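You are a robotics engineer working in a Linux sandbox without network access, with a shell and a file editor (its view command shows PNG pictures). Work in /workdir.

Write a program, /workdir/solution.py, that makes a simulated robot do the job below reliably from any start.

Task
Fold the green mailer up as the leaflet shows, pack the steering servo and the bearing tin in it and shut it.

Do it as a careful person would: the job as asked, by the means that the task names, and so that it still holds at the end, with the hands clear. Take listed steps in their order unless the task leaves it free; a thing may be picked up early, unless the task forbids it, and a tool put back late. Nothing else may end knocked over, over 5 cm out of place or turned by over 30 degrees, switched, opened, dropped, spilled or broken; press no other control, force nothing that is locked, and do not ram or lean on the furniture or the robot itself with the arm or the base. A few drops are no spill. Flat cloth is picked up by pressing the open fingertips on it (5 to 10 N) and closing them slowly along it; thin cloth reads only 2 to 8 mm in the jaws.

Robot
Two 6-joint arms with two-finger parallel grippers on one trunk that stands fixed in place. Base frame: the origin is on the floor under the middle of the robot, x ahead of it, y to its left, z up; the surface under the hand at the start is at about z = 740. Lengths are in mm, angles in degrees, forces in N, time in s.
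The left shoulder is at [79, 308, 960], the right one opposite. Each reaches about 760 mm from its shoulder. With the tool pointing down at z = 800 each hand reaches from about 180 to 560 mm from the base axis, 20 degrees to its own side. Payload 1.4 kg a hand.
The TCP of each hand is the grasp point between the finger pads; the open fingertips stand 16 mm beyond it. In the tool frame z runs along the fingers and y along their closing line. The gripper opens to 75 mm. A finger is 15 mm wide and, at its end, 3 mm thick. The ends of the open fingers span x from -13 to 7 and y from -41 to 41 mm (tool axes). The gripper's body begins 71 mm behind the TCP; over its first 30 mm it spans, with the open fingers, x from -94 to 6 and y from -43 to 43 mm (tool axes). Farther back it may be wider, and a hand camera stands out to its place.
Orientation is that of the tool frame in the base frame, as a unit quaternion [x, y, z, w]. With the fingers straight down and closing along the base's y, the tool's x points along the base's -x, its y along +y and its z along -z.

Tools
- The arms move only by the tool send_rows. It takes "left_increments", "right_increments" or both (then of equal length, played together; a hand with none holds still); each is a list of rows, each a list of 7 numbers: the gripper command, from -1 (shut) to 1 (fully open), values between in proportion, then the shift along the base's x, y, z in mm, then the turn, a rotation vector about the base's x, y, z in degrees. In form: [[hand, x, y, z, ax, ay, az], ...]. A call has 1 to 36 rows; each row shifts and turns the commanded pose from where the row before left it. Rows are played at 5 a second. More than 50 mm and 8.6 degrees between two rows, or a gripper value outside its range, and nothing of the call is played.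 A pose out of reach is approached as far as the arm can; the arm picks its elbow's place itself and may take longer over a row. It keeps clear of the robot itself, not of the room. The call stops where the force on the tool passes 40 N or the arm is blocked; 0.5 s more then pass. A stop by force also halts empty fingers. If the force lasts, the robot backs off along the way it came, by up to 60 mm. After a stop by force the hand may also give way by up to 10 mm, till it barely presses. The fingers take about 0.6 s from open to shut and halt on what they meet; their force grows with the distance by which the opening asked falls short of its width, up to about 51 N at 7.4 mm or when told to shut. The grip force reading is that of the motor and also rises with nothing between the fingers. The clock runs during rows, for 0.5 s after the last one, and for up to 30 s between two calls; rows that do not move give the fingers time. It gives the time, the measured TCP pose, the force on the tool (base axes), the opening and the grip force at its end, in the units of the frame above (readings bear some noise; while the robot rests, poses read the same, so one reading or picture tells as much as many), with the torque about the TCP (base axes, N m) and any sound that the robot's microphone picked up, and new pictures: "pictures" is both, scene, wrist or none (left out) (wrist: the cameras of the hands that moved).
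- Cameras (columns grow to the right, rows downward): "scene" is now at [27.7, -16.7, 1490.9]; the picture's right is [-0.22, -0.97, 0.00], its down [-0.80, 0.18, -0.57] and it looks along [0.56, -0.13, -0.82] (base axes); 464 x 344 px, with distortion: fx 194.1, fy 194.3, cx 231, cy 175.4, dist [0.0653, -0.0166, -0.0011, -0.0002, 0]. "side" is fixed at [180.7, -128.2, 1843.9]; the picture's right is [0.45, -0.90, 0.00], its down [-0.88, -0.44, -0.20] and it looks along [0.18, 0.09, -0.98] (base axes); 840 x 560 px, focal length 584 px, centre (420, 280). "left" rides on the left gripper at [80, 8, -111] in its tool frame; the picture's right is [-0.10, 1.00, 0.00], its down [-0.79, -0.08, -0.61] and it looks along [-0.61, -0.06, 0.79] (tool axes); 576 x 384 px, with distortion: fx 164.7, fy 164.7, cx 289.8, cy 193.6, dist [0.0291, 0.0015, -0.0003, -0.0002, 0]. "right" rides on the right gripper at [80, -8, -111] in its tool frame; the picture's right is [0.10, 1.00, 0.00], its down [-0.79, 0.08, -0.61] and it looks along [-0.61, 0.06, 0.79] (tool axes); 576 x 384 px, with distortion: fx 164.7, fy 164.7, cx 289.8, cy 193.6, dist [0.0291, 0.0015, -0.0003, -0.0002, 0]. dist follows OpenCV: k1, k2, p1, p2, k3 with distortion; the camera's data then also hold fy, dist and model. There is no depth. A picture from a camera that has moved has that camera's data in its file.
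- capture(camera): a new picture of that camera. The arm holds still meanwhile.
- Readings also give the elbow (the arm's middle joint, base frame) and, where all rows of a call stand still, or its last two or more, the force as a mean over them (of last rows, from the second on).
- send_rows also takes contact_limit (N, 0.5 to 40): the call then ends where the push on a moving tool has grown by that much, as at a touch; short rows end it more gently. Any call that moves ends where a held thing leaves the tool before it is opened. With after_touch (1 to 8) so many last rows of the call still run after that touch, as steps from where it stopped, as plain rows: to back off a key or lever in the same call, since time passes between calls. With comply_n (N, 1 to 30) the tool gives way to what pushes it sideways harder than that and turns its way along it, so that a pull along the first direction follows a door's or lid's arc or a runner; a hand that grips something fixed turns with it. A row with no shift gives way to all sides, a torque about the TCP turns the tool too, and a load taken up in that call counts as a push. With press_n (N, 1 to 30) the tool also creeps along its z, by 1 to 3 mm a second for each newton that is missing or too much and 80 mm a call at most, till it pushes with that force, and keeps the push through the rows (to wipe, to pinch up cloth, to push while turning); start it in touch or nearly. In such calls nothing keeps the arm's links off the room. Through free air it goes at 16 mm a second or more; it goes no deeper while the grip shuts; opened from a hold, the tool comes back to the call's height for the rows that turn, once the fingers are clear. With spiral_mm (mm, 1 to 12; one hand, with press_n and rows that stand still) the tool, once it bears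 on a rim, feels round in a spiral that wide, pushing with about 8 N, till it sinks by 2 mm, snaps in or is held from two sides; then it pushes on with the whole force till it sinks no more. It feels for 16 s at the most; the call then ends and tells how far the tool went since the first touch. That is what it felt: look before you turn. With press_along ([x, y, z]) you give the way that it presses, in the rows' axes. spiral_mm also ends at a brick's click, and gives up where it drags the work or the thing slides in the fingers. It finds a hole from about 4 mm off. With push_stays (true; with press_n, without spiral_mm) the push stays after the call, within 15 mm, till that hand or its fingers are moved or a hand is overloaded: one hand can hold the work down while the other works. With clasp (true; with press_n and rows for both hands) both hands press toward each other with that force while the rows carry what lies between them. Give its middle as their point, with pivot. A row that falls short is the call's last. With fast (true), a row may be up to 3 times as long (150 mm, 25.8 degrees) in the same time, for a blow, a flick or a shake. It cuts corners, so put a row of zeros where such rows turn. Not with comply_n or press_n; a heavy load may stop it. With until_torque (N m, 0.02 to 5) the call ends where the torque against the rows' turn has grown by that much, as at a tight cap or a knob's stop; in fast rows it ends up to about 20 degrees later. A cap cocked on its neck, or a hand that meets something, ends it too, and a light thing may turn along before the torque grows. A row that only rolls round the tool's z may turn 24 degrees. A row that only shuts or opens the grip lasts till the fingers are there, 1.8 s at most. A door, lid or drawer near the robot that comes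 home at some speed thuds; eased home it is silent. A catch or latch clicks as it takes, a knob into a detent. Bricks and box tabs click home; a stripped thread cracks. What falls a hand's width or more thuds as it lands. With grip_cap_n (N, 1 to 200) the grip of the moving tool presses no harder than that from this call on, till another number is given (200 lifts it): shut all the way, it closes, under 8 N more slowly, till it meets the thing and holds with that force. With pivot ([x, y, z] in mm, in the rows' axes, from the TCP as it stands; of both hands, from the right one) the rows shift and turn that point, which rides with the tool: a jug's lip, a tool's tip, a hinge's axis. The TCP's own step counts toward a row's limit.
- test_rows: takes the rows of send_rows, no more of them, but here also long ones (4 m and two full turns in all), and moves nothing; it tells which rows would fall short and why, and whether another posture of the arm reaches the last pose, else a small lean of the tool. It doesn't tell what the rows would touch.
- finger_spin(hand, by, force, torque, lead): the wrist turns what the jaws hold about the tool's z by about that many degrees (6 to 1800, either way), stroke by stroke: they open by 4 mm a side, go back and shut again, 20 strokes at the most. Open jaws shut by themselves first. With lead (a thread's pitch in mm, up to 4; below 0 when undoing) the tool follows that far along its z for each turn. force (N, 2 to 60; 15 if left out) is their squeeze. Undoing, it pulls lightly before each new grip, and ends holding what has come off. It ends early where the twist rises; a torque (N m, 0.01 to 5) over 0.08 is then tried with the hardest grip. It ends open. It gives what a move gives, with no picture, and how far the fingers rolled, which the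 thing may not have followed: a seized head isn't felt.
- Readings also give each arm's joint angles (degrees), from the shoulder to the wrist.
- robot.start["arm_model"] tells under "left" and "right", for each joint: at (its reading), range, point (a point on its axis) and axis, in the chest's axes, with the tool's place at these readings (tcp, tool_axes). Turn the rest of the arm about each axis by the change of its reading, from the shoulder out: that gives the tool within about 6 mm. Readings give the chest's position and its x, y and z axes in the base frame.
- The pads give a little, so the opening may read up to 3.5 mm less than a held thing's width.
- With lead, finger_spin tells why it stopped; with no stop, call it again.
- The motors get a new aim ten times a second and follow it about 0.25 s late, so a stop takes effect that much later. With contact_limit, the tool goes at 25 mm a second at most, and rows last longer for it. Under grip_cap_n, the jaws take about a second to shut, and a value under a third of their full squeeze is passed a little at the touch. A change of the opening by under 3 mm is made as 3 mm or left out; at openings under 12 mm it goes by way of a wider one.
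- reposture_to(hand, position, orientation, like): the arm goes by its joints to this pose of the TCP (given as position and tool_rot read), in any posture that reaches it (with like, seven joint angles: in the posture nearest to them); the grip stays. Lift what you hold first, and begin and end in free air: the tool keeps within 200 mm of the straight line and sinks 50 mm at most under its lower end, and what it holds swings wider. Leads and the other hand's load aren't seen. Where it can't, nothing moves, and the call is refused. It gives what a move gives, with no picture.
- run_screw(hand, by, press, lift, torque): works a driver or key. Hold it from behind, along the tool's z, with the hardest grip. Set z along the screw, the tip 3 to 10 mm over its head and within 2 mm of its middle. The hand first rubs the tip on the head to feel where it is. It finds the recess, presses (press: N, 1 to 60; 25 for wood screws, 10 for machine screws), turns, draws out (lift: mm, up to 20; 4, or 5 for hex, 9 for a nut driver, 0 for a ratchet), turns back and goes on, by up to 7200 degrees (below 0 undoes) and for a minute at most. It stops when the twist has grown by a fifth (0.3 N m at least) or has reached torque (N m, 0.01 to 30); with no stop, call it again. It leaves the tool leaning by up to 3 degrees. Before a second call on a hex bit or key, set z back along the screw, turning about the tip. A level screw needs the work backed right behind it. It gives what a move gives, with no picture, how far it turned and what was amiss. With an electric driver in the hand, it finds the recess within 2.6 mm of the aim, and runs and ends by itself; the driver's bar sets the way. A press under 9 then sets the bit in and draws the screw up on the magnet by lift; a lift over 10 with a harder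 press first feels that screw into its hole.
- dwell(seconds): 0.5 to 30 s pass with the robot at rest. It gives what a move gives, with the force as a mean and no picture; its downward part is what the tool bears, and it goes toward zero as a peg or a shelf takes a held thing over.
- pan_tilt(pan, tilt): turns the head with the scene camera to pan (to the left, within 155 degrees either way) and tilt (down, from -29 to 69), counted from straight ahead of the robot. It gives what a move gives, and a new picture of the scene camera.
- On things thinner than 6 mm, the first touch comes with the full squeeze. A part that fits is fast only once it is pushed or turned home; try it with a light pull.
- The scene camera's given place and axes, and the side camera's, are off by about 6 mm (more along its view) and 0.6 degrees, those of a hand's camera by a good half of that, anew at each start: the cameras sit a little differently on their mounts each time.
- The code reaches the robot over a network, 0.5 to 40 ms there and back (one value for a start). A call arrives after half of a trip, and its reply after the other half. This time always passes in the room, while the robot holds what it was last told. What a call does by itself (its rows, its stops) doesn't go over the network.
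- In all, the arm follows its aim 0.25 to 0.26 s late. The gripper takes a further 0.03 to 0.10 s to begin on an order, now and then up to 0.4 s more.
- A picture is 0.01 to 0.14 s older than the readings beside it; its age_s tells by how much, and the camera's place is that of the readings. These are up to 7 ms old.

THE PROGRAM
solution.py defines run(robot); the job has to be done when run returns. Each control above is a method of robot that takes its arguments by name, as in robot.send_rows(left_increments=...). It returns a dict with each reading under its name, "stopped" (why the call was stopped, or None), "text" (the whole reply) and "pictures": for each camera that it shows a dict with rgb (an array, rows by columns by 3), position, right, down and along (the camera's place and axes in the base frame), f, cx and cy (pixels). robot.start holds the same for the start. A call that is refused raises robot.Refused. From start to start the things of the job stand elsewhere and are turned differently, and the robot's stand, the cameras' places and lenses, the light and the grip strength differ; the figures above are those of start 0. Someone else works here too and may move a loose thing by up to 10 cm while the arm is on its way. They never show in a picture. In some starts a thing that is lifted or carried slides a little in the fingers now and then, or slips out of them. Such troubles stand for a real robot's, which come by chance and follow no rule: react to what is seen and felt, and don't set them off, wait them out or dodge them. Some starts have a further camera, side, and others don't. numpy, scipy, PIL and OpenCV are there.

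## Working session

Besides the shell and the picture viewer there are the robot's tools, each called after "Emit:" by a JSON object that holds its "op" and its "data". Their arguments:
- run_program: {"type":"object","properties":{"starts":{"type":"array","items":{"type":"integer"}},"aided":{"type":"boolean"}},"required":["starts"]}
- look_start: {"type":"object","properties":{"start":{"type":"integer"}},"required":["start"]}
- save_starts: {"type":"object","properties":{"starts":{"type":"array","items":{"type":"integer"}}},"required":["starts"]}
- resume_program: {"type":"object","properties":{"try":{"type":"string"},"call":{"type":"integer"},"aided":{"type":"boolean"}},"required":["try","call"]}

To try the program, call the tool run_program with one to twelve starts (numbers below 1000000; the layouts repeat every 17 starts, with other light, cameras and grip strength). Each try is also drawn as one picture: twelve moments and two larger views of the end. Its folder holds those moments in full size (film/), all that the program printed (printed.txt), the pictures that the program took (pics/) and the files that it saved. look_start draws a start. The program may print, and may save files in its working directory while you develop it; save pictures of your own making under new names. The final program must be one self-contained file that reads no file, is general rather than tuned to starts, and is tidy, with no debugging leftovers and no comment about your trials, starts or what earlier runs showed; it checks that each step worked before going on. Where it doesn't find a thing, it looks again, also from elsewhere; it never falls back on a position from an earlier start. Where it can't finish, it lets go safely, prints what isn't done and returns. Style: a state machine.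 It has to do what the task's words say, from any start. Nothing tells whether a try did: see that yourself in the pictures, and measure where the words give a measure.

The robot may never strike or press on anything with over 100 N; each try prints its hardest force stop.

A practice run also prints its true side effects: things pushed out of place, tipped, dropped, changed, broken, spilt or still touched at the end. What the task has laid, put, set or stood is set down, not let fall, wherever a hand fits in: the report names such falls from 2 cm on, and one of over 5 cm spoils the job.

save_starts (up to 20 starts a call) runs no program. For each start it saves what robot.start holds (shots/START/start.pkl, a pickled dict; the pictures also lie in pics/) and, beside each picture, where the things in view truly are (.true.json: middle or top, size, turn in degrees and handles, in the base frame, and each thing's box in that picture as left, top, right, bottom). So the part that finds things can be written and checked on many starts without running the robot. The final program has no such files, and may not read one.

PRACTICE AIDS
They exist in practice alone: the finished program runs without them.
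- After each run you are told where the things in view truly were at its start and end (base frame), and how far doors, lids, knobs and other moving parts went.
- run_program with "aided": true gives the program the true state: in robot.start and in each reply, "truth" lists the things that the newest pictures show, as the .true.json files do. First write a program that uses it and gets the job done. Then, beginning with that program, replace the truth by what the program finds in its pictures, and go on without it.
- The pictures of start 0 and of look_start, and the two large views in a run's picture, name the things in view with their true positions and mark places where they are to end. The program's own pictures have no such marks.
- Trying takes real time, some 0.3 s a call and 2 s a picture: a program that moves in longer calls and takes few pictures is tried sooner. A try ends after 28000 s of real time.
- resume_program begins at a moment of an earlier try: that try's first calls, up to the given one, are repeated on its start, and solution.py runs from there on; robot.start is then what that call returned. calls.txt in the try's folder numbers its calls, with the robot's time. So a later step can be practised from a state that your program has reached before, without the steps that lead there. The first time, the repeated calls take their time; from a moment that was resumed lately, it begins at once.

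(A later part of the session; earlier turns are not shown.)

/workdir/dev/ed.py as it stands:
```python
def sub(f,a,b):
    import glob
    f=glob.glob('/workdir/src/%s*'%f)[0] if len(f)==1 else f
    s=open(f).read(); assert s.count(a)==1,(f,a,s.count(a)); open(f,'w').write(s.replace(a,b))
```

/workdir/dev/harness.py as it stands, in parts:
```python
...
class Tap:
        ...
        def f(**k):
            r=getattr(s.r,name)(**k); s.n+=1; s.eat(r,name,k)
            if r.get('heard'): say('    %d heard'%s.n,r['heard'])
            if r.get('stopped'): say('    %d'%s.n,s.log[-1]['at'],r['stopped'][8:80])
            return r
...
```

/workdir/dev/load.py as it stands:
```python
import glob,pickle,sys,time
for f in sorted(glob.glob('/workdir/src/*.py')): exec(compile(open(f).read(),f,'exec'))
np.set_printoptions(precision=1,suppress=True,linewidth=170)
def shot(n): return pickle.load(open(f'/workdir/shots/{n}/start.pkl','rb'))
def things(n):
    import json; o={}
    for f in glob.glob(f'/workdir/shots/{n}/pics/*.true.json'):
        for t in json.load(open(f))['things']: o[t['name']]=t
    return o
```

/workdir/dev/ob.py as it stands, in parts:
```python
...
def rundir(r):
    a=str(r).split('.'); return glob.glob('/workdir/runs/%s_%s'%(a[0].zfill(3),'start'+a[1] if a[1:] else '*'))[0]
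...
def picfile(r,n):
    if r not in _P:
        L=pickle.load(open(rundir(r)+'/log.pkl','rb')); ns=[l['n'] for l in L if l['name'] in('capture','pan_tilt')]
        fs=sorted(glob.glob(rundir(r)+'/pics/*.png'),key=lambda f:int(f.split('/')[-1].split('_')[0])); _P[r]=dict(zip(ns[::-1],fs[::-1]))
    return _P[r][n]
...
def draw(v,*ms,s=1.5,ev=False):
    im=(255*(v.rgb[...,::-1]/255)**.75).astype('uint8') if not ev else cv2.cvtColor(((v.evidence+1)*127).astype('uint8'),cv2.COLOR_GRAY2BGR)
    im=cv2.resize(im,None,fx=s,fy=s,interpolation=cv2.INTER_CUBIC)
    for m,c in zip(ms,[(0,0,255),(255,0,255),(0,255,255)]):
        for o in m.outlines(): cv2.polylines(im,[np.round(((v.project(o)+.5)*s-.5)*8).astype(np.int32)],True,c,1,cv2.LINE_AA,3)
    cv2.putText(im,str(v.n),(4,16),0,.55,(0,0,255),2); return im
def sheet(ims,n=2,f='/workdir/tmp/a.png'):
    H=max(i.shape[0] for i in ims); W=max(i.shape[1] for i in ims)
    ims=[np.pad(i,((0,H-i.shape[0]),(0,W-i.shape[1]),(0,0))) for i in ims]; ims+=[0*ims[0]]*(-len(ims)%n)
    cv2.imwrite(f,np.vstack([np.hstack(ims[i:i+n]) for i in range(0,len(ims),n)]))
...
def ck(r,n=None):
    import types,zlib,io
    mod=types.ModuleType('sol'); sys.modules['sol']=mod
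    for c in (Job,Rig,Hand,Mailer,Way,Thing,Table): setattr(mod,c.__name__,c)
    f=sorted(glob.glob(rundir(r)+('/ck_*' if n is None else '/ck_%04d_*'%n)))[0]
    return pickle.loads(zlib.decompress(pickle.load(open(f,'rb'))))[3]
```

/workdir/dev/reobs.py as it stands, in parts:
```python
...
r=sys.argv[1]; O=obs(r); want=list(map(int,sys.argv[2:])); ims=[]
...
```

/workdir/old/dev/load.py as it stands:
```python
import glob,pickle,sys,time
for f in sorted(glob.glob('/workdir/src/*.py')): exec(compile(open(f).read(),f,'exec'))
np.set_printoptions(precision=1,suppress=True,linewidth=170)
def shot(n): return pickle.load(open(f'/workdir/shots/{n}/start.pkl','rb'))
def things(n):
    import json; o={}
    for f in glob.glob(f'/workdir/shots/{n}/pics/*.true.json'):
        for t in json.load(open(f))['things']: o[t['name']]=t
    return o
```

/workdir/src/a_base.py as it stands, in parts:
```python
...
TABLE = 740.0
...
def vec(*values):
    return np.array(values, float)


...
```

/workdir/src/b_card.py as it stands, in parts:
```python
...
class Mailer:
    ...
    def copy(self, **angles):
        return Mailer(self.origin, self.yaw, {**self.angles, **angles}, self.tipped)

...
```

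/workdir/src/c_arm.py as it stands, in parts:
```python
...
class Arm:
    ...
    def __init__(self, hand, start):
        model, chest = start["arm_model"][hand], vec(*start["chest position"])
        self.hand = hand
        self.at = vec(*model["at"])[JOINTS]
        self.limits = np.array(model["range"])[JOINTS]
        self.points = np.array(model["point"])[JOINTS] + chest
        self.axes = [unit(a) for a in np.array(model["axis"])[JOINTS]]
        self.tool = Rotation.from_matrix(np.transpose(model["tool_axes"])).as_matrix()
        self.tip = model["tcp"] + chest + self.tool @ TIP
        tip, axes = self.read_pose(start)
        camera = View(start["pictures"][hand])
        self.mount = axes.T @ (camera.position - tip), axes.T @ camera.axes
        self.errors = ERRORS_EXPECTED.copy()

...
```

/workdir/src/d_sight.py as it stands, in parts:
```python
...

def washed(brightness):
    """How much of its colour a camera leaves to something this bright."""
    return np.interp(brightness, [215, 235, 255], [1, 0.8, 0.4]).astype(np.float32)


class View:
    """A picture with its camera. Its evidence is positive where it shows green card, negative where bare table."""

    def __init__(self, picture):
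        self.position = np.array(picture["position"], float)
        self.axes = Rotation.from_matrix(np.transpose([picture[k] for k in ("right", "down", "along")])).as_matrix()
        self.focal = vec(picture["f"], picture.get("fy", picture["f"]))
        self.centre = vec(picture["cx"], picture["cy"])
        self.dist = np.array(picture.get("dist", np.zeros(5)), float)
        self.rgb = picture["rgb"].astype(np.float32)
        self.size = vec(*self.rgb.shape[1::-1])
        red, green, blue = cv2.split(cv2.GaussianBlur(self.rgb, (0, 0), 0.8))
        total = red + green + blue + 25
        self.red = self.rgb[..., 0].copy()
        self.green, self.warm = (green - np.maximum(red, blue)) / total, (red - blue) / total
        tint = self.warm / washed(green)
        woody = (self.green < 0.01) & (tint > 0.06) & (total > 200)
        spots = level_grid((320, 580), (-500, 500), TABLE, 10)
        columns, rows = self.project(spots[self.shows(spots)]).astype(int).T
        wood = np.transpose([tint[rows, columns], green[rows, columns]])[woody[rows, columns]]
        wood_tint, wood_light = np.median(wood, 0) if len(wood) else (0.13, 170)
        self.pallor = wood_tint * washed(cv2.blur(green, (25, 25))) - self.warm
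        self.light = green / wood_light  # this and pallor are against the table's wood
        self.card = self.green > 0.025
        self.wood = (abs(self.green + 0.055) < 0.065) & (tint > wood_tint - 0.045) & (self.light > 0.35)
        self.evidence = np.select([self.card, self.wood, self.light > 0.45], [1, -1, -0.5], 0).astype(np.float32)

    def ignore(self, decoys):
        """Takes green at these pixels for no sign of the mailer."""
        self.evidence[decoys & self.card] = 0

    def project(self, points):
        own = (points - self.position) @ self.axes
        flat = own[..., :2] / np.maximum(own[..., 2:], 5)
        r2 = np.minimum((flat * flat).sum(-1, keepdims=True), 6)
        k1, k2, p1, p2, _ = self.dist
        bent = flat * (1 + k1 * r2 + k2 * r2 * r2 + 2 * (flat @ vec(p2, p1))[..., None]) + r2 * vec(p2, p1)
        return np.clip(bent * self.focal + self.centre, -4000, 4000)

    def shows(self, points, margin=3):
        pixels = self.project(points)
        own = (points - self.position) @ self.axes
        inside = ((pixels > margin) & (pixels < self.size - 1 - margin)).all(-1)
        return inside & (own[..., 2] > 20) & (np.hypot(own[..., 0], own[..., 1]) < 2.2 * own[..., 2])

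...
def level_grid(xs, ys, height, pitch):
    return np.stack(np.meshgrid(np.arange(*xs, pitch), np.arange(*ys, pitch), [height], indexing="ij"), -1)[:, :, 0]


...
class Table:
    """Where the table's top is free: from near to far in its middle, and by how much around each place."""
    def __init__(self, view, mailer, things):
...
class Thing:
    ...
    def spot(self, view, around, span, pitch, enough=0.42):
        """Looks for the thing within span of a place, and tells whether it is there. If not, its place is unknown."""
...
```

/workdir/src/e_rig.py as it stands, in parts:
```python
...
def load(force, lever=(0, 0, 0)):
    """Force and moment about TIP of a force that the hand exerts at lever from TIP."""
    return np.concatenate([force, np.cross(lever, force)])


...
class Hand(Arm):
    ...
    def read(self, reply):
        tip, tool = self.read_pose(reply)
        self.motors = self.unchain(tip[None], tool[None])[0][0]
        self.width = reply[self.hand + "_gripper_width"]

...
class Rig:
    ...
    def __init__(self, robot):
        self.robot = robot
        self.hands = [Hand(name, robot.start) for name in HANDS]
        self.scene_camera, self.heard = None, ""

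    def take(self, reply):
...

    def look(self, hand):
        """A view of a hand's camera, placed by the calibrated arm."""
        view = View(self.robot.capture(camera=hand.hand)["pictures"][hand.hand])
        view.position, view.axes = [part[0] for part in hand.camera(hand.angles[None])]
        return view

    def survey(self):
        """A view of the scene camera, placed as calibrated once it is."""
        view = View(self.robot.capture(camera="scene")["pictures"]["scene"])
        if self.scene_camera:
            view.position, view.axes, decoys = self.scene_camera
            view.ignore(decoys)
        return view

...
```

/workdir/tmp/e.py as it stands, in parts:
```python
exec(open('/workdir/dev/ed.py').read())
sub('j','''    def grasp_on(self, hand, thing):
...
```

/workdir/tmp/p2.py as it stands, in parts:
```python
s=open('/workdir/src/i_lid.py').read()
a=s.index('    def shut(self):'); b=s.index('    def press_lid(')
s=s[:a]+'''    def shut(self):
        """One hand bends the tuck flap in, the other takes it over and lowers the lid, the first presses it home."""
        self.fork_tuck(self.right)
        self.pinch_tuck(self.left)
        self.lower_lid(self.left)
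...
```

View /workdir/tmp/a.png

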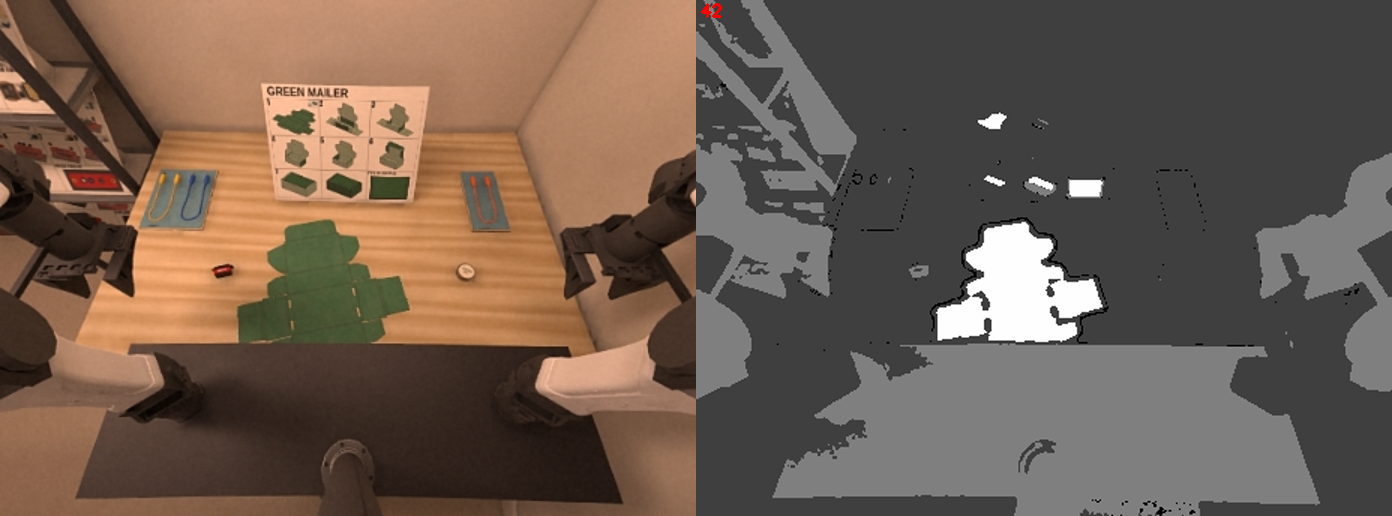

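```bash
cd /workdir && cat > tmp/t22.py <<'E'
exec(open('/workdir/dev/ob.py').read())
import os
def load_(f):
    j=json.load(open(f[:-3]+'json')); return dict(j,rgb=cv2.imread(f)[...,::-1].copy())
def woodrgb(p):
    v=View(p); spots=level_grid((320,580),(-500,500),TABLE,10); c,r=v.project(spots[v.shows(spots)]).astype(int).T
    x=cv2.GaussianBlur(v.rgb,(0,0),.8)[r,c]
    if len(x)<50: return None
    ok=(x.sum(1)>200)&(x[:,0]>1.02*x[:,1])&(x[:,0]>1.2*x[:,2])
    return (np.median(x[ok],0),ok.mean()) if ok.sum()>30 else None
seen={}
for d in sorted(glob.glob('/workdir/runs/*_start*')):
    n=int(d.split('start')[1]); fs=glob.glob(d+'/pics/*.png')
    if len(fs)>len(seen.get(n,(0,[]))[1]): seen[n]=(d,fs)
out={}
for n,(d,fs) in sorted(seen.items()):
    for cam in('scene','left','right'):
        g=sorted([f for f in fs if f.endswith(cam+'.png')],key=lambda f:int(f.split('/')[-1].split('_')[0]))
        g=g[::max(1,len(g)//10)]; w=[woodrgb(load_(f)) for f in g]; w=np.array([a[0] for a in w if a is not None])
        if len(w): out[n,cam]=w
pickle.dump(out,open('/workdir/tmp/wood.pkl','wb'))
for cam in('scene','left','right'):
    A=np.array([[n,*np.median(w[:,[0,2]]/w[:,[1]],0),np.median(w[:,1]),*(w[:,[0,2]]/w[:,[1]]).std(0),w[:,1].std()] for (n,c),w in out.items() if c==cam])
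    print(cam,len(A)); 
    for i,nm in enumerate(['R/G','B/G','G','sdR','sdB','sdG']): print('  ',nm,np.percentile(A[:,i+1],[0,3,10,25,50,75,90,97,100]).round(3).tolist())
    print('  reddest',[(int(a[0]),round(a[1],2),round(a[2],2)) for a in A[np.argsort(-A[:,1])[:6]].tolist()],'coldest',[(int(a[0]),round(a[1],2),round(a[2],2)) for a in A[np.argsort(A[:,1])[:5]].tolist()])
E
time python3 tmp/t22.py
```

```text
scene 111
   R/G [1.054, 1.078, 1.108, 1.126, 1.149, 1.173, 1.198, 1.217, 1.456]
   B/G [0.635, 0.688, 0.705, 0.715, 0.743, 0.767, 0.782, 0.794, 0.823]
   G [139.633, 142.594, 155.343, 162.374, 172.163, 183.302, 196.214, 202.106, 223.277]
   sdR [0.001, 0.002, 0.002, 0.003, 0.004, 0.006, 0.01, 0.015, 0.023]
   sdB [0.001, 0.002, 0.003, 0.004, 0.005, 0.006, 0.008, 0.01, 0.011]
   sdG [1.999, 3.529, 5.905, 6.901, 8.053, 9.074, 10.099, 11.349, 12.019]
  reddest [(5011, 1.46, 0.64), (31, 1.25, 0.69), (13, 1.24, 0.69), (53, 1.22, 0.69), (24, 1.22, 0.68), (39, 1.21, 0.72)] coldest [(5008, 1.05, 0.79), (3009, 1.06, 0.79), (6, 1.08, 0.78), (4011, 1.08, 0.81), (10, 1.08, 0.79)]
left 111
   R/G [1.05, 1.091, 1.105, 1.128, 1.148, 1.176, 1.194, 1.219, 1.242]
   B/G [0.68, 0.701, 0.708, 0.717, 0.736, 0.753, 0.774, 0.8, 0.829]
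   G [129.694, 153.593, 161.538, 170.591, 182.375, 197.447, 205.639, 212.579, 219.847]
   sdR [0.002, 0.003, 0.003, 0.005, 0.006, 0.01, 0.015, 0.024, 0.041]
   sdB [0.003, 0.003, 0.004, 0.006, 0.007, 0.009, 0.011, 0.013, 0.056]
   sdG [4.749, 6.809, 8.298, 9.97, 11.876, 14.159, 17.474, 21.195, 35.901]
  reddest [(14, 1.24, 0.73), (24, 1.24, 0.68), (11, 1.22, 0.73), (53, 1.22, 0.7), (41, 1.21, 0.74), (3006, 1.2, 0.72)] coldest [(12, 1.05, 0.83), (2017, 1.06, 0.8), (4005, 1.08, 0.77), (1010, 1.09, 0.77), (5001, 1.09, 0.8)]
right 111
   R/G [1.047, 1.072, 1.092, 1.115, 1.138, 1.153, 1.186, 1.203, 1.275]
   B/G [0.663, 0.702, 0.722, 0.737, 0.756, 0.774, 0.789, 0.798, 0.838]
   G [154.91, 159.093, 170.017, 181.163, 191.388, 205.647, 217.31, 223.272, 227.026]
   sdR [0.003, 0.004, 0.005, 0.007, 0.01, 0.014, 0.019, 0.027, 0.039]
   sdB [0.004, 0.005, 0.007, 0.008, 0.01, 0.012, 0.015, 0.018, 0.041]
   sdG [6.922, 7.202, 8.128, 9.741, 12.383, 13.875, 15.598, 16.768, 36.466]
  reddest [(2009, 1.27, 0.66), (5, 1.23, 0.74), (53, 1.2, 0.72), (31, 1.2, 0.73), (3007, 1.2, 0.72), (4006, 1.2, 0.73)] coldest [(1007, 1.05, 0.83), (4005, 1.07, 0.79), (57, 1.07, 0.8), (3009, 1.07, 0.79), (4012, 1.07, 0.79)]
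real	1m24.465s
user	1m9.621s
sys	0m11.576s
```

Emit:
{"op": "save_starts", "data": {"starts": [7001,7002,7003,7004,7005,7006,7007,7008,7009,7010,7011,7012,7013,7014,7015,7016,7017,7018,7019,7020]}}

```text
shots/7001: start.pkl, pics/000_scene.true.json, pics/000_right.true.json, pics/000_left.true.json, pics/000_side.true.json
shots/7002: start.pkl, pics/000_scene.true.json, pics/000_right.true.json, pics/000_left.true.json, pics/000_side.true.json
shots/7003: start.pkl, pics/000_scene.true.json, pics/000_right.true.json, pics/000_left.true.json, pics/000_side.true.json
shots/7004: start.pkl, pics/000_scene.true.json, pics/000_right.true.json, pics/000_left.true.json, pics/000_side.true.json
shots/7005: start.pkl, pics/000_scene.true.json, pics/000_right.true.json, pics/000_left.true.json, pics/000_side.true.json
shots/7006: start.pkl, pics/000_scene.true.json, pics/000_right.true.json, pics/000_left.true.json, pics/000_side.true.json
shots/7007: start.pkl, pics/000_scene.true.json, pics/000_right.true.json, pics/000_left.true.json, pics/000_side.true.json
shots/7008: start.pkl, pics/000_scene.true.json, pics/000_right.true.json, pics/000_left.true.json, pics/000_side.true.json
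shots/7009: start.pkl, pics/000_scene.true.json, pics/000_right.true.json, pics/000_left.true.json, pics/000_side.true.json
shots/7010: start.pkl, pics/000_scene.true.json, pics/000_right.true.json, pics/000_left.true.json, pics/000_side.true.json
shots/7011: start.pkl, pics/000_scene.true.json, pics/000_right.true.json, pics/000_left.true.json, pics/000_side.true.json
shots/7012: start.pkl, pics/000_scene.true.json, pics/000_right.true.json, pics/000_left.true.json, pics/000_side.true.json
shots/7013: start.pkl, pics/000_scene.true.json, pics/000_right.true.json, pics/000_left.true.json, pics/000_side.true.json
shots/7014: start.pkl, pics/000_scene.true.json, pics/000_right.true.json, pics/000_left.true.json, pics/000_side.true.json
shots/7015: start.pkl, pics/000_scene.true.json, pics/000_right.true.json, pics/000_left.true.json, pics/000_side.true.json
shots/7016: start.pkl, pics/000_scene.true.json, pics/000_right.true.json, pics/000_left.true.json, pics/000_side.true.json
shots/7017: start.pkl, pics/000_scene.true.json, pics/000_right.true.json, pics/000_left.true.json, pics/000_side.true.json
shots/7018: start.pkl, pics/000_scene.true.json, pics/000_right.true.json, pics/000_left.true.json, pics/000_side.true.json
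shots/7019: start.pkl, pics/000_scene.true.json, pics/000_right.true.json, pics/000_left.true.json, pics/000_side.true.json
shots/7020: start.pkl, pics/000_scene.true.json, pics/000_right.true.json, pics/000_left.true.json, pics/000_side.true.json
```

Emit:
{"op": "save_starts", "data": {"starts": [7021,7022,7023,7024,7025,7026,7027,7028,7029,7030,7031,7032,7033,7034,7035,7036,7037,7038,7039,7040]}}

```text
shots/7021: start.pkl, pics/000_scene.true.json, pics/000_right.true.json, pics/000_left.true.json, pics/000_side.true.json
shots/7022: start.pkl, pics/000_scene.true.json, pics/000_right.true.json, pics/000_left.true.json, pics/000_side.true.json
shots/7023: start.pkl, pics/000_scene.true.json, pics/000_right.true.json, pics/000_left.true.json, pics/000_side.true.json
shots/7024: start.pkl, pics/000_scene.true.json, pics/000_right.true.json, pics/000_left.true.json, pics/000_side.true.json
shots/7025: start.pkl, pics/000_scene.true.json, pics/000_right.true.json, pics/000_left.true.json, pics/000_side.true.json
shots/7026: start.pkl, pics/000_scene.true.json, pics/000_right.true.json, pics/000_left.true.json, pics/000_side.true.json
shots/7027: start.pkl, pics/000_scene.true.json, pics/000_right.true.json, pics/000_left.true.json, pics/000_side.true.json
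shots/7028: start.pkl, pics/000_scene.true.json, pics/000_right.true.json, pics/000_left.true.json, pics/000_side.true.json
shots/7029: start.pkl, pics/000_scene.true.json, pics/000_right.true.json, pics/000_left.true.json, pics/000_side.true.json
shots/7030: start.pkl, pics/000_scene.true.json, pics/000_right.true.json, pics/000_left.true.json, pics/000_side.true.json
shots/7031: start.pkl, pics/000_scene.true.json, pics/000_right.true.json, pics/000_left.true.json, pics/000_side.true.json
shots/7032: start.pkl, pics/000_scene.true.json, pics/000_right.true.json, pics/000_left.true.json, pics/000_side.true.json
shots/7033: start.pkl, pics/000_scene.true.json, pics/000_right.true.json, pics/000_left.true.json, pics/000_side.true.json
shots/7034: start.pkl, pics/000_scene.true.json, pics/000_right.true.json, pics/000_left.true.json, pics/000_side.true.json
shots/7035: start.pkl, pics/000_scene.true.json, pics/000_right.true.json, pics/000_left.true.json, pics/000_side.true.json
shots/7036: start.pkl, pics/000_scene.true.json, pics/000_right.true.json, pics/000_left.true.json, pics/000_side.true.json
shots/7037: start.pkl, pics/000_scene.true.json, pics/000_right.true.json, pics/000_left.true.json, pics/000_side.true.json
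shots/7038: start.pkl, pics/000_scene.true.json, pics/000_right.true.json, pics/000_left.true.json, pics/000_side.true.json
shots/7039: start.pkl, pics/000_scene.true.json, pics/000_right.true.json, pics/000_left.true.json, pics/000_side.true.json
shots/7040: start.pkl, pics/000_scene.true.json, pics/000_right.true.json, pics/000_left.true.json, pics/000_side.true.json
```

Emit:
{"op": "save_starts", "data": {"starts": [7041,7042,7043,7044,7045,7046,7047,7048,7049,7050,7051,7052,7053,7054,7055,7056,7057,7058,7059,7060]}}

```text
shots/7041: start.pkl, pics/000_scene.true.json, pics/000_right.true.json, pics/000_left.true.json, pics/000_side.true.json
shots/7042: start.pkl, pics/000_scene.true.json, pics/000_right.true.json, pics/000_left.true.json, pics/000_side.true.json
shots/7043: start.pkl, pics/000_scene.true.json, pics/000_right.true.json, pics/000_left.true.json, pics/000_side.true.json
shots/7044: start.pkl, pics/000_scene.true.json, pics/000_right.true.json, pics/000_left.true.json, pics/000_side.true.json
shots/7045: start.pkl, pics/000_scene.true.json, pics/000_right.true.json, pics/000_left.true.json, pics/000_side.true.json
shots/7046: start.pkl, pics/000_scene.true.json, pics/000_right.true.json, pics/000_left.true.json, pics/000_side.true.json
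shots/7047: start.pkl, pics/000_scene.true.json, pics/000_right.true.json, pics/000_left.true.json, pics/000_side.true.json
shots/7048: start.pkl, pics/000_scene.true.json, pics/000_right.true.json, pics/000_left.true.json, pics/000_side.true.json
shots/7049: start.pkl, pics/000_scene.true.json, pics/000_right.true.json, pics/000_left.true.json, pics/000_side.true.json
shots/7050: start.pkl, pics/000_scene.true.json, pics/000_right.true.json, pics/000_left.true.json, pics/000_side.true.json
shots/7051: start.pkl, pics/000_scene.true.json, pics/000_right.true.json, pics/000_left.true.json, pics/000_side.true.json
shots/7052: start.pkl, pics/000_scene.true.json, pics/000_right.true.json, pics/000_left.true.json, pics/000_side.true.json
shots/7053: start.pkl, pics/000_scene.true.json, pics/000_right.true.json, pics/000_left.true.json, pics/000_side.true.json
shots/7054: start.pkl, pics/000_scene.true.json, pics/000_right.true.json, pics/000_left.true.json, pics/000_side.true.json
shots/7055: start.pkl, pics/000_scene.true.json, pics/000_right.true.json, pics/000_left.true.json, pics/000_side.true.json
shots/7056: start.pkl, pics/000_scene.true.json, pics/000_right.true.json, pics/000_left.true.json, pics/000_side.true.json
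shots/7057: start.pkl, pics/000_scene.true.json, pics/000_right.true.json, pics/000_left.true.json, pics/000_side.true.json
shots/7058: start.pkl, pics/000_scene.true.json, pics/000_right.true.json, pics/000_left.true.json, pics/000_side.true.json
shots/7059: start.pkl, pics/000_scene.true.json, pics/000_right.true.json, pics/000_left.true.json, pics/000_side.true.json
shots/7060: start.pkl, pics/000_scene.true.json, pics/000_right.true.json, pics/000_left.true.json, pics/000_side.true.json
```

Emit:
{"op": "save_starts", "data": {"starts": [7061,7062,7063,7064,7065,7066,7067,7068,7069,7070,7071,7072,7073,7074,7075,7076,7077,7078,7079,7080]}}

```text
shots/7061: start.pkl, pics/000_scene.true.json, pics/000_right.true.json, pics/000_left.true.json, pics/000_side.true.json
shots/7062: start.pkl, pics/000_scene.true.json, pics/000_right.true.json, pics/000_left.true.json, pics/000_side.true.json
shots/7063: start.pkl, pics/000_scene.true.json, pics/000_right.true.json, pics/000_left.true.json, pics/000_side.true.json
shots/7064: start.pkl, pics/000_scene.true.json, pics/000_right.true.json, pics/000_left.true.json, pics/000_side.true.json
shots/7065: start.pkl, pics/000_scene.true.json, pics/000_right.true.json, pics/000_left.true.json, pics/000_side.true.json
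shots/7066: start.pkl, pics/000_scene.true.json, pics/000_right.true.json, pics/000_left.true.json, pics/000_side.true.json
shots/7067: start.pkl, pics/000_scene.true.json, pics/000_right.true.json, pics/000_left.true.json, pics/000_side.true.json
shots/7068: start.pkl, pics/000_scene.true.json, pics/000_right.true.json, pics/000_left.true.json, pics/000_side.true.json
shots/7069: start.pkl, pics/000_scene.true.json, pics/000_right.true.json, pics/000_left.true.json, pics/000_side.true.json
shots/7070: start.pkl, pics/000_scene.true.json, pics/000_right.true.json, pics/000_left.true.json, pics/000_side.true.json
shots/7071: start.pkl, pics/000_scene.true.json, pics/000_right.true.json, pics/000_left.true.json, pics/000_side.true.json
shots/7072: start.pkl, pics/000_scene.true.json, pics/000_right.true.json, pics/000_left.true.json, pics/000_side.true.json
shots/7073: start.pkl, pics/000_scene.true.json, pics/000_right.true.json, pics/000_left.true.json, pics/000_side.true.json
shots/7074: start.pkl, pics/000_scene.true.json, pics/000_right.true.json, pics/000_left.true.json, pics/000_side.true.json
shots/7075: start.pkl, pics/000_scene.true.json, pics/000_right.true.json, pics/000_left.true.json, pics/000_side.true.json
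shots/7076: start.pkl, pics/000_scene.true.json, pics/000_right.true.json, pics/000_left.true.json, pics/000_side.true.json
shots/7077: start.pkl, pics/000_scene.true.json, pics/000_right.true.json, pics/000_left.true.json, pics/000_side.true.json
shots/7078: start.pkl, pics/000_scene.true.json, pics/000_right.true.json, pics/000_left.true.json, pics/000_side.true.json
shots/7079: start.pkl, pics/000_scene.true.json, pics/000_right.true.json, pics/000_left.true.json, pics/000_side.true.json
shots/7080: start.pkl, pics/000_scene.true.json, pics/000_right.true.json, pics/000_left.true.json, pics/000_side.true.json
```

```bash
cd /workdir && cat > tmp/t23.py <<'E'
exec(open('/workdir/dev/ob.py').read())
rows=[]; ims=[]
for n in range(7001,7081):
    st=shot(n)
    for cam,p in st['pictures'].items():
        v=View(p); spots=level_grid((320,580),(-500,500),TABLE,10); c,r=v.project(spots[v.shows(spots)]).astype(int).T
        x=cv2.GaussianBlur(v.rgb,(0,0),.8)[r,c]
        top=x[x[:,0]>=np.percentile(x[:,0],60)]; w=np.median(top,0)
        g=v.rgb[...,1]; noise=np.median(abs(g-cv2.GaussianBlur(g,(0,0),1))); sharp=np.percentile(abs(cv2.Laplacian(cv2.GaussianBlur(g,(0,0),.6),-1)),99.5)
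        rows.append((n,cam,w[0]/w[1],w[2]/w[1],w[1],len(x),noise,sharp))
for cam in('scene','left','right','side'):
    A=np.array([(r[0],*r[2:]) for r in rows if r[1]==cam]); print(cam,len(A))
    for i,nm in enumerate(['R/G','B/G','G','n','noise','sharp']): print('  ',nm,np.percentile(A[:,i+1],[0,3,10,50,90,97,100]).round(2).tolist())
    print('   odd',[(int(a[0]),*np.round(a[1:4],2).tolist()) for a in A if not(1.03<a[1]<1.25 and .67<a[2]<.85 and 130<a[3]<240)])
for k in range(2):
    ims=[]
    for n in range(7001+40*k,7041+40*k):
        P=shot(n)['pictures']; im=np.hstack([cv2.resize(P[c]['rgb'][...,::-1],(100,72),interpolation=cv2.INTER_AREA) for c in('scene','left','right')]); cv2.putText(im,str(n),(2,12),0,.4,(0,0,255),1); ims.append(im)
    globals()['S%d'%k]=ims
sheet(S0+S1,5)
E
python3 tmp/t23.py
```

```text
scene 80
   R/G [1.0, 1.04, 1.09, 1.13, 1.18, 1.2, 1.22]
   B/G [0.71, 0.71, 0.72, 0.75, 0.79, 0.82, 0.84]
   G [155.49, 160.64, 169.79, 193.62, 222.23, 226.84, 241.0]
   n [2600.0, 2600.0, 2600.0, 2600.0, 2600.0, 2600.0, 2600.0]
   noise [0.56, 0.63, 0.67, 0.97, 1.6, 1.73, 1.82]
   sharp [40.87, 47.67, 50.54, 63.89, 82.33, 87.19, 91.73]
   odd [(7042, 1.05, 0.77, 241.0), (7076, 1.0, 0.84, 224.02)]
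left 80
   R/G [0.96, 1.0, 1.05, 1.13, 1.18, 1.21, 1.28]
   B/G [0.7, 0.71, 0.72, 0.75, 0.81, 0.84, 0.87]
   G [160.38, 165.34, 174.85, 197.57, 236.57, 253.65, 254.53]
   n [1633.0, 1660.74, 1673.0, 2436.5, 2599.0, 2600.0, 2600.0]
   noise [0.54, 0.61, 0.65, 0.93, 1.41, 1.52, 1.63]
   sharp [23.34, 25.98, 31.11, 48.1, 67.38, 77.98, 83.16]
   odd [(7005, 1.02, 0.75, 248.99), (7048, 1.0, 0.87, 254.53), (7055, 1.0, 0.8, 254.08), (7060, 0.97, 0.82, 236.69), (7067, 1.28, 0.7, 193.57), (7070, 1.0, 0.76, 252.93), (7073, 1.05, 0.84, 241.36), (7074, 0.96, 0.81, 220.84), (7076, 1.0, 0.85, 254.37), (7080, 1.04, 0.78, 244.05)]
right 80
   R/G [1.0, 1.03, 1.07, 1.13, 1.18, 1.22, 1.25]
   B/G [0.7, 0.7, 0.72, 0.76, 0.81, 0.83, 0.83]
   G [143.6, 157.93, 171.84, 197.74, 230.21, 247.84, 253.91]
   n [1641.0, 1659.37, 1669.5, 2478.5, 2600.0, 2600.0, 2600.0]
   noise [0.5, 0.52, 0.54, 0.88, 1.39, 1.46, 1.57]
   sharp [24.19, 26.14, 27.73, 44.51, 67.8, 76.59, 91.32]
   odd [(7012, 1.25, 0.7, 194.55), (7029, 1.05, 0.76, 240.61), (7031, 1.01, 0.83, 253.1), (7052, 1.0, 0.81, 253.91), (7073, 1.02, 0.83, 250.41), (7074, 1.04, 0.75, 243.47), (7080, 1.06, 0.78, 240.5)]
side 80
   R/G [1.02, 1.06, 1.09, 1.14, 1.19, 1.21, 1.35]
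   B/G [0.68, 0.71, 0.73, 0.77, 0.81, 0.85, 0.98]
   G [132.21, 143.15, 157.15, 184.42, 212.58, 226.2, 241.75]
   n [2257.0, 2325.25, 2487.7, 2600.0, 2600.0, 2600.0, 2600.0]
   noise [0.53, 0.6, 0.66, 0.97, 1.46, 1.54, 1.59]
   sharp [41.35, 49.64, 54.49, 81.72, 113.28, 123.79, 130.0]
   odd [(7001, 1.06, 0.98, 226.36), (7002, 1.35, 0.7, 161.87), (7018, 1.1, 0.86, 175.57), (7058, 1.11, 0.88, 223.22), (7059, 1.05, 0.77, 241.75), (7072, 1.02, 0.79, 196.11)]
```

View /workdir/tmp/a.png

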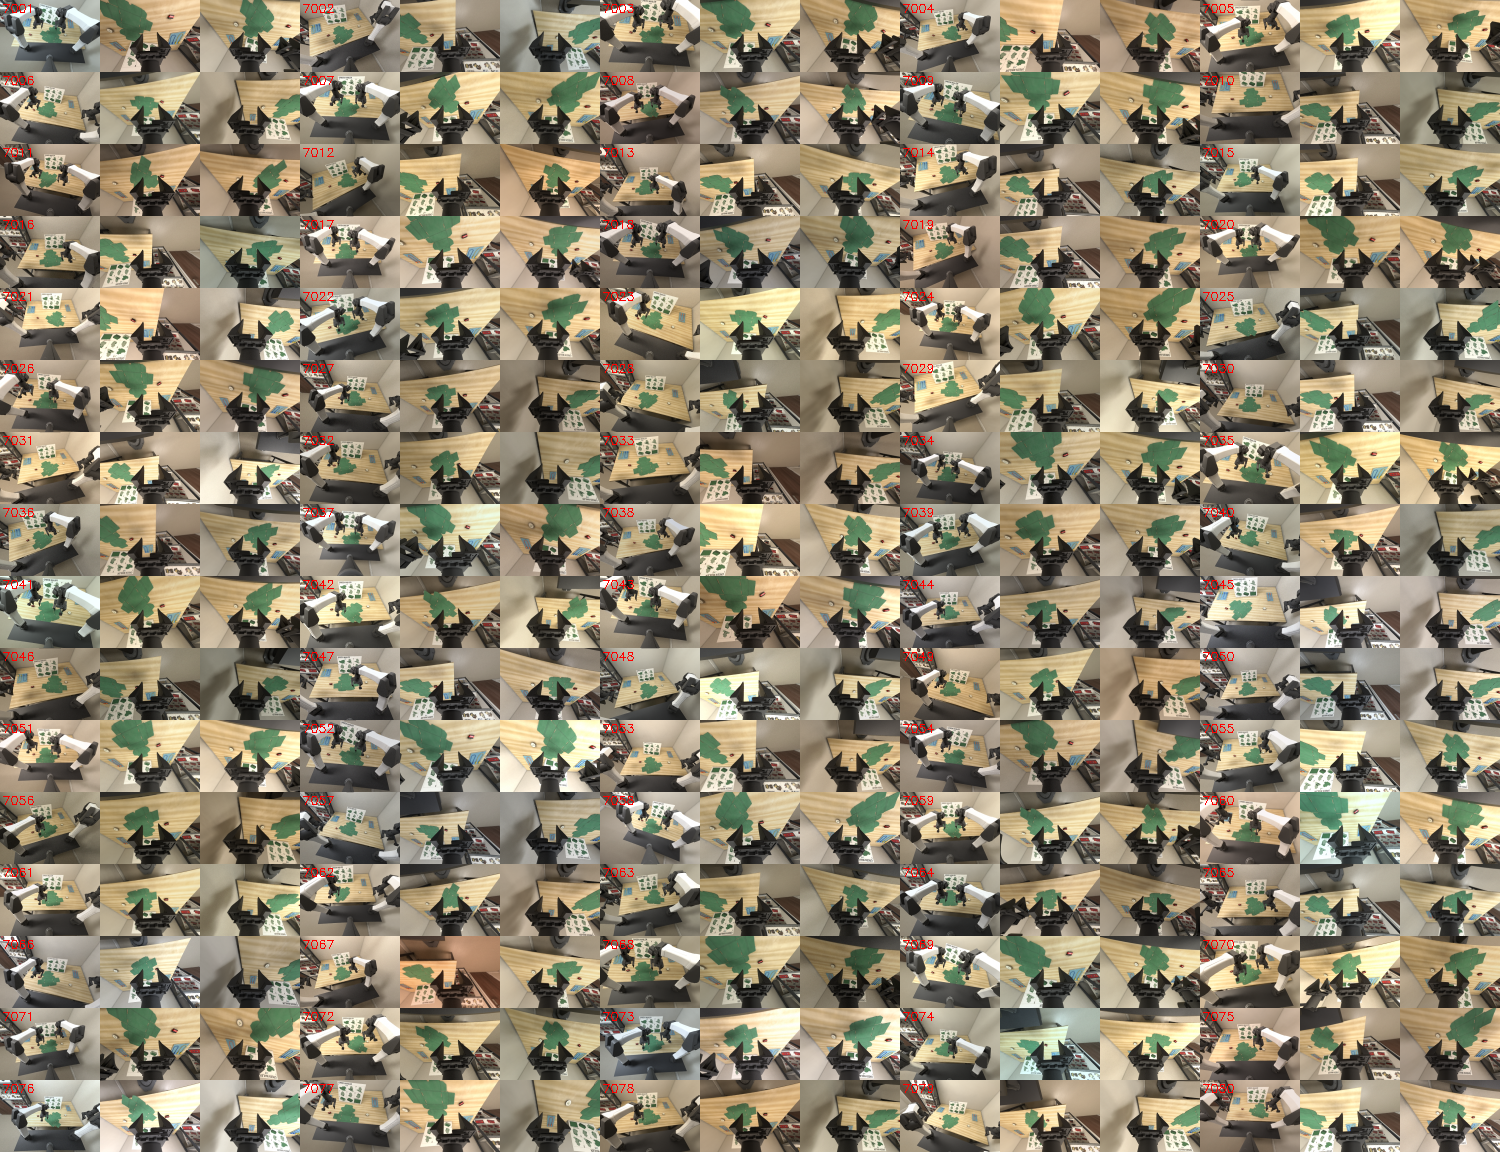

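```bash
cd /workdir && cat > tmp/t24.py <<'E'
exec(open('/workdir/dev/ob.py').read())
W=pickle.load(open('/workdir/tmp/wood.pkl','rb'))
def est(p,pc=60,lim=240):
    v=View(p); spots=level_grid((320,580),(-500,500),TABLE,10); c,r=v.project(spots[v.shows(spots)]).astype(int).T
    x=cv2.GaussianBlur(v.rgb,(0,0),.8)[r,c]; k=(x[:,0]-x[:,2])/(x.sum(1)+150)
    w=x[k>=np.percentile(k,pc)]; w=w[w.max(1)<=max(lim,np.percentile(w.max(1),10))]
    return np.median(w/w[:,1:2],0)[[0,2]],np.median(w[:,1])
P={}
for d in sorted(glob.glob('/workdir/runs/*_start*')):
    n=int(d.split('start')[1])
    for cam in('scene','left','right'):
        f=d+'/pics/000_%s.png'%cam
        if (n,cam) in W and (n,cam) not in P and glob.glob(f) and glob.glob(d+'/pics/002_scene.png'): P[n,cam]=dict(json.load(open(f[:-3]+'json')),rgb=cv2.imread(f)[...,::-1].copy())
for pc in(60,75):
    D=[]
    for k,p in P.items():
        e,g=est(p,pc); w=W[k]; ref=np.median(w[:,[0,2]]/w[:,[1]],0); D.append((k[0],*(e/ref),*e))
    D=np.array(D); print(pc,len(D)); 
    for i in range(1,5): print('  ',np.percentile(D[:,i],[0,1,5,10,50,90,95,99,100]).round(3).tolist())
for n in range(7001,7081):
    for cam,p in shot(n)['pictures'].items():
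        e,g=est(p)
        if not(1.07<e[0]<1.26 and .65<e[1]<.8): print(n,cam,e.round(2).tolist(),round(g),end=' | ')
E
python3 tmp/t24.py
```

```text
60 333
   [0.979, 0.991, 0.998, 1.001, 1.011, 1.025, 1.033, 1.039, 1.072]
   [0.935, 0.942, 0.951, 0.958, 0.981, 0.998, 1.004, 1.017, 1.037]
   [1.037, 1.067, 1.087, 1.11, 1.16, 1.21, 1.222, 1.259, 1.474]
   [0.626, 0.658, 0.685, 0.693, 0.728, 0.772, 0.782, 0.813, 0.839]
75 333
   [0.99, 1.003, 1.006, 1.009, 1.017, 1.032, 1.04, 1.049, 1.074]
   [0.917, 0.921, 0.931, 0.939, 0.967, 0.984, 0.989, 0.998, 1.009]
   [1.051, 1.075, 1.099, 1.119, 1.167, 1.218, 1.23, 1.268, 1.482]
   [0.615, 0.648, 0.674, 0.682, 0.717, 0.762, 0.773, 0.802, 0.828]
7001 scene [1.0499999523162842, 0.7900000214576721] 168 | 7001 side [1.1100000143051147, 0.800000011920929] 167 | 7002 right [1.059999942779541, 0.8100000023841858] 184 | 7002 side [1.3600000143051147, 0.6700000166893005] 147 | 7012 right [1.2699999809265137, 0.6700000166893005] 178 | 7016 right [1.059999942779541, 0.7599999904632568] 159 | 7031 right [1.149999976158142, 0.8199999928474426] 83 | 7041 scene [1.059999942779541, 0.75] 185 | 7050 right [1.1200000047683716, 0.8100000023841858] 199 | 7050 left [1.0700000524520874, 0.8100000023841858] 184 | 7057 right [1.100000023841858, 0.800000011920929] 166 | 7057 side [1.1100000143051147, 0.800000011920929] 182 | 7060 left [1.0, 0.7900000214576721] 212 | 7067 left [1.350000023841858, 0.6600000262260437] 171 | 7069 side [1.0700000524520874, 0.7799999713897705] 183 | 7072 side [1.0299999713897705, 0.7599999904632568] 180 | 7073 scene [1.0399999618530273, 0.8299999833106995] 191 | 7074 left [0.9800000190734863, 0.7900000214576721] 204 | 7076 scene [1.059999942779541, 0.8100000023841858] 198 | 7076 side [1.1200000047683716, 0.8199999928474426]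 174 | 
```

```bash
cd /workdir && python3 - <<'E'
exec(open('/workdir/dev/ed.py').read())
sub('d','''def washed(brightness):''','''WOOD_HUES = vec(1.11, 1, 0.69), vec(1.21, 1, 0.77)  # the table's red, green and blue, without a colour cast


def washed(brightness):''')
sub('d','''    def __init__(self, picture):''','''    def __init__(self, picture, balance=(1, 1, 1)):''')
sub('d','''        self.rgb = picture["rgb"].astype(np.float32)
''','''        self.rgb = np.float32(picture["rgb"] * vec(*balance))
''')
sub('d','''        tint = self.warm / washed(green)
        woody = (self.green < 0.01) & (tint > 0.06) & (total > 200)
        spots = level_grid((320, 580), (-500, 500), TABLE, 10)
        columns, rows = self.project(spots[self.shows(spots)]).astype(int).T
        wood = np.transpose([tint[rows, columns], green[rows, columns]])[woody[rows, columns]]
        wood_tint, wood_light = np.median(wood, 0) if len(wood) else (0.13, 170)
        self.pallor = wood_tint * washed(cv2.blur(green, (25, 25))) - self.warm
''','''        exposure = green / np.float32(min(balance[0], 1))
        tint = self.warm / washed(exposure)
        woody = self.on_table((self.green < 0.01) & (tint > 0.06) & (total > 200))
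        wood = self.on_table(np.dstack([tint, green]))[woody]
        wood_tint, wood_light = np.median(wood, 0) if len(wood) else (0.13, 170)
        self.pallor = wood_tint * washed(cv2.blur(exposure, (25, 25))) - self.warm
''')
sub('d','''    def ignore(self, decoys):''','''    def on_table(self, image):
        """The image's values at places all over the middle of the table."""
        spots = level_grid((320, 580), (-500, 500), TABLE, 10)
        columns, rows = self.project(spots[self.shows(spots)]).astype(int).T
        return image[rows, columns]

    def white_balance(self):
        """Gains for red, green and blue that take a strong colour cast out of this camera's pictures."""
        colours = self.on_table(cv2.GaussianBlur(self.rgb, (0, 0), 0.8))
        if len(colours) < 100:
            return np.ones(3)
        warmth = (colours[:, 0] - colours[:, 2]) / (colours.sum(1) + 150)
        wood = colours[warmth >= np.percentile(warmth, 60)]
        unclipped = wood[wood.max(1) <= max(240, np.percentile(wood.max(1), 10))]
        hue = np.median(unclipped / unclipped[:, 1:2], 0)
        return np.clip(hue, *WOOD_HUES) / hue

    def ignore(self, decoys):''')
sub('e','''        self.scene_camera, self.heard = None, ""
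''','''        self.balances = {camera: View(picture).white_balance() for camera, picture in robot.start["pictures"].items()}
        self.scene_camera, self.heard = None, ""
''')
sub('e','''    def look(self, hand):
        """A view of a hand's camera, placed by the calibrated arm."""
        view = View(self.robot.capture(camera=hand.hand)["pictures"][hand.hand])
''','''    def capture(self, camera):
        return View(self.robot.capture(camera=camera)["pictures"][camera], self.balances[camera])

    def look(self, hand):
        """A view of a hand's camera, placed by the calibrated arm."""
        view = self.capture(hand.hand)
''')
sub('e','''View(self.robot.capture(camera="scene")["pictures"]["scene"])''','''self.capture("scene")''')
E
cat > tmp/t25.py <<'E'
exec(open('/workdir/dev/ob.py').read())
def P(f): return dict(json.load(open(f[:-3]+'json')),rgb=cv2.imread(f)[...,::-1].copy())
r='114.5011'; b=View(P(rundir(r)+'/pics/000_scene.png')).white_balance(); print(b.round(2).tolist())
v0=view(r,42); v=View(P(picfile(r,42)),b); v.position,v.axes=v0.position,v0.axes; v.n=42
job=ck(r,42)
for th in job.things: print(th.name,th.spot(v,vec(450,0),600,4),th.match,th.place)
t=Table(v,job.mailer,job.things); print(t.near,t.far)
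ims=[draw(v,s=1),draw(v,ev=True,s=1)]
for n,c in((7060,'left'),(7074,'left'),(7067,'left'),(7048,'left'),(7076,'left'),(7031,'right'),(7052,'right'),(7042,'scene')):
    p=shot(n)['pictures'][c]; b=View(p).white_balance(); v=View(p,b); v.n=n; print(n,b.round(2).tolist()); v.rgb=v.rgb.clip(0,255)
    ims+=[draw(v,s=.62),draw(v,ev=True,s=.62)]
sheet([cv2.resize(i,(357,238)) for i in ims],4)
E
python3 tmp/t25.py
```

```text
[0.82, 1.0, 1.1]
steering servo True 0.7095687389373779 [386. 332. 740.]
bearing tin True 0.7131567001342773 [ 386. -320.  740.]
185.0 635.0
7060 [1.11, 1.0, 0.97]
7074 [1.13, 1.0, 0.98]
7067 [0.9, 1.0, 1.04]
7048 [1.0, 1.0, 0.99]
7076 [1.0, 1.0, 0.99]
7031 [1.0, 1.0, 0.94]
7052 [1.0, 1.0, 1.0]
7042 [1.0, 1.0, 1.0]
```

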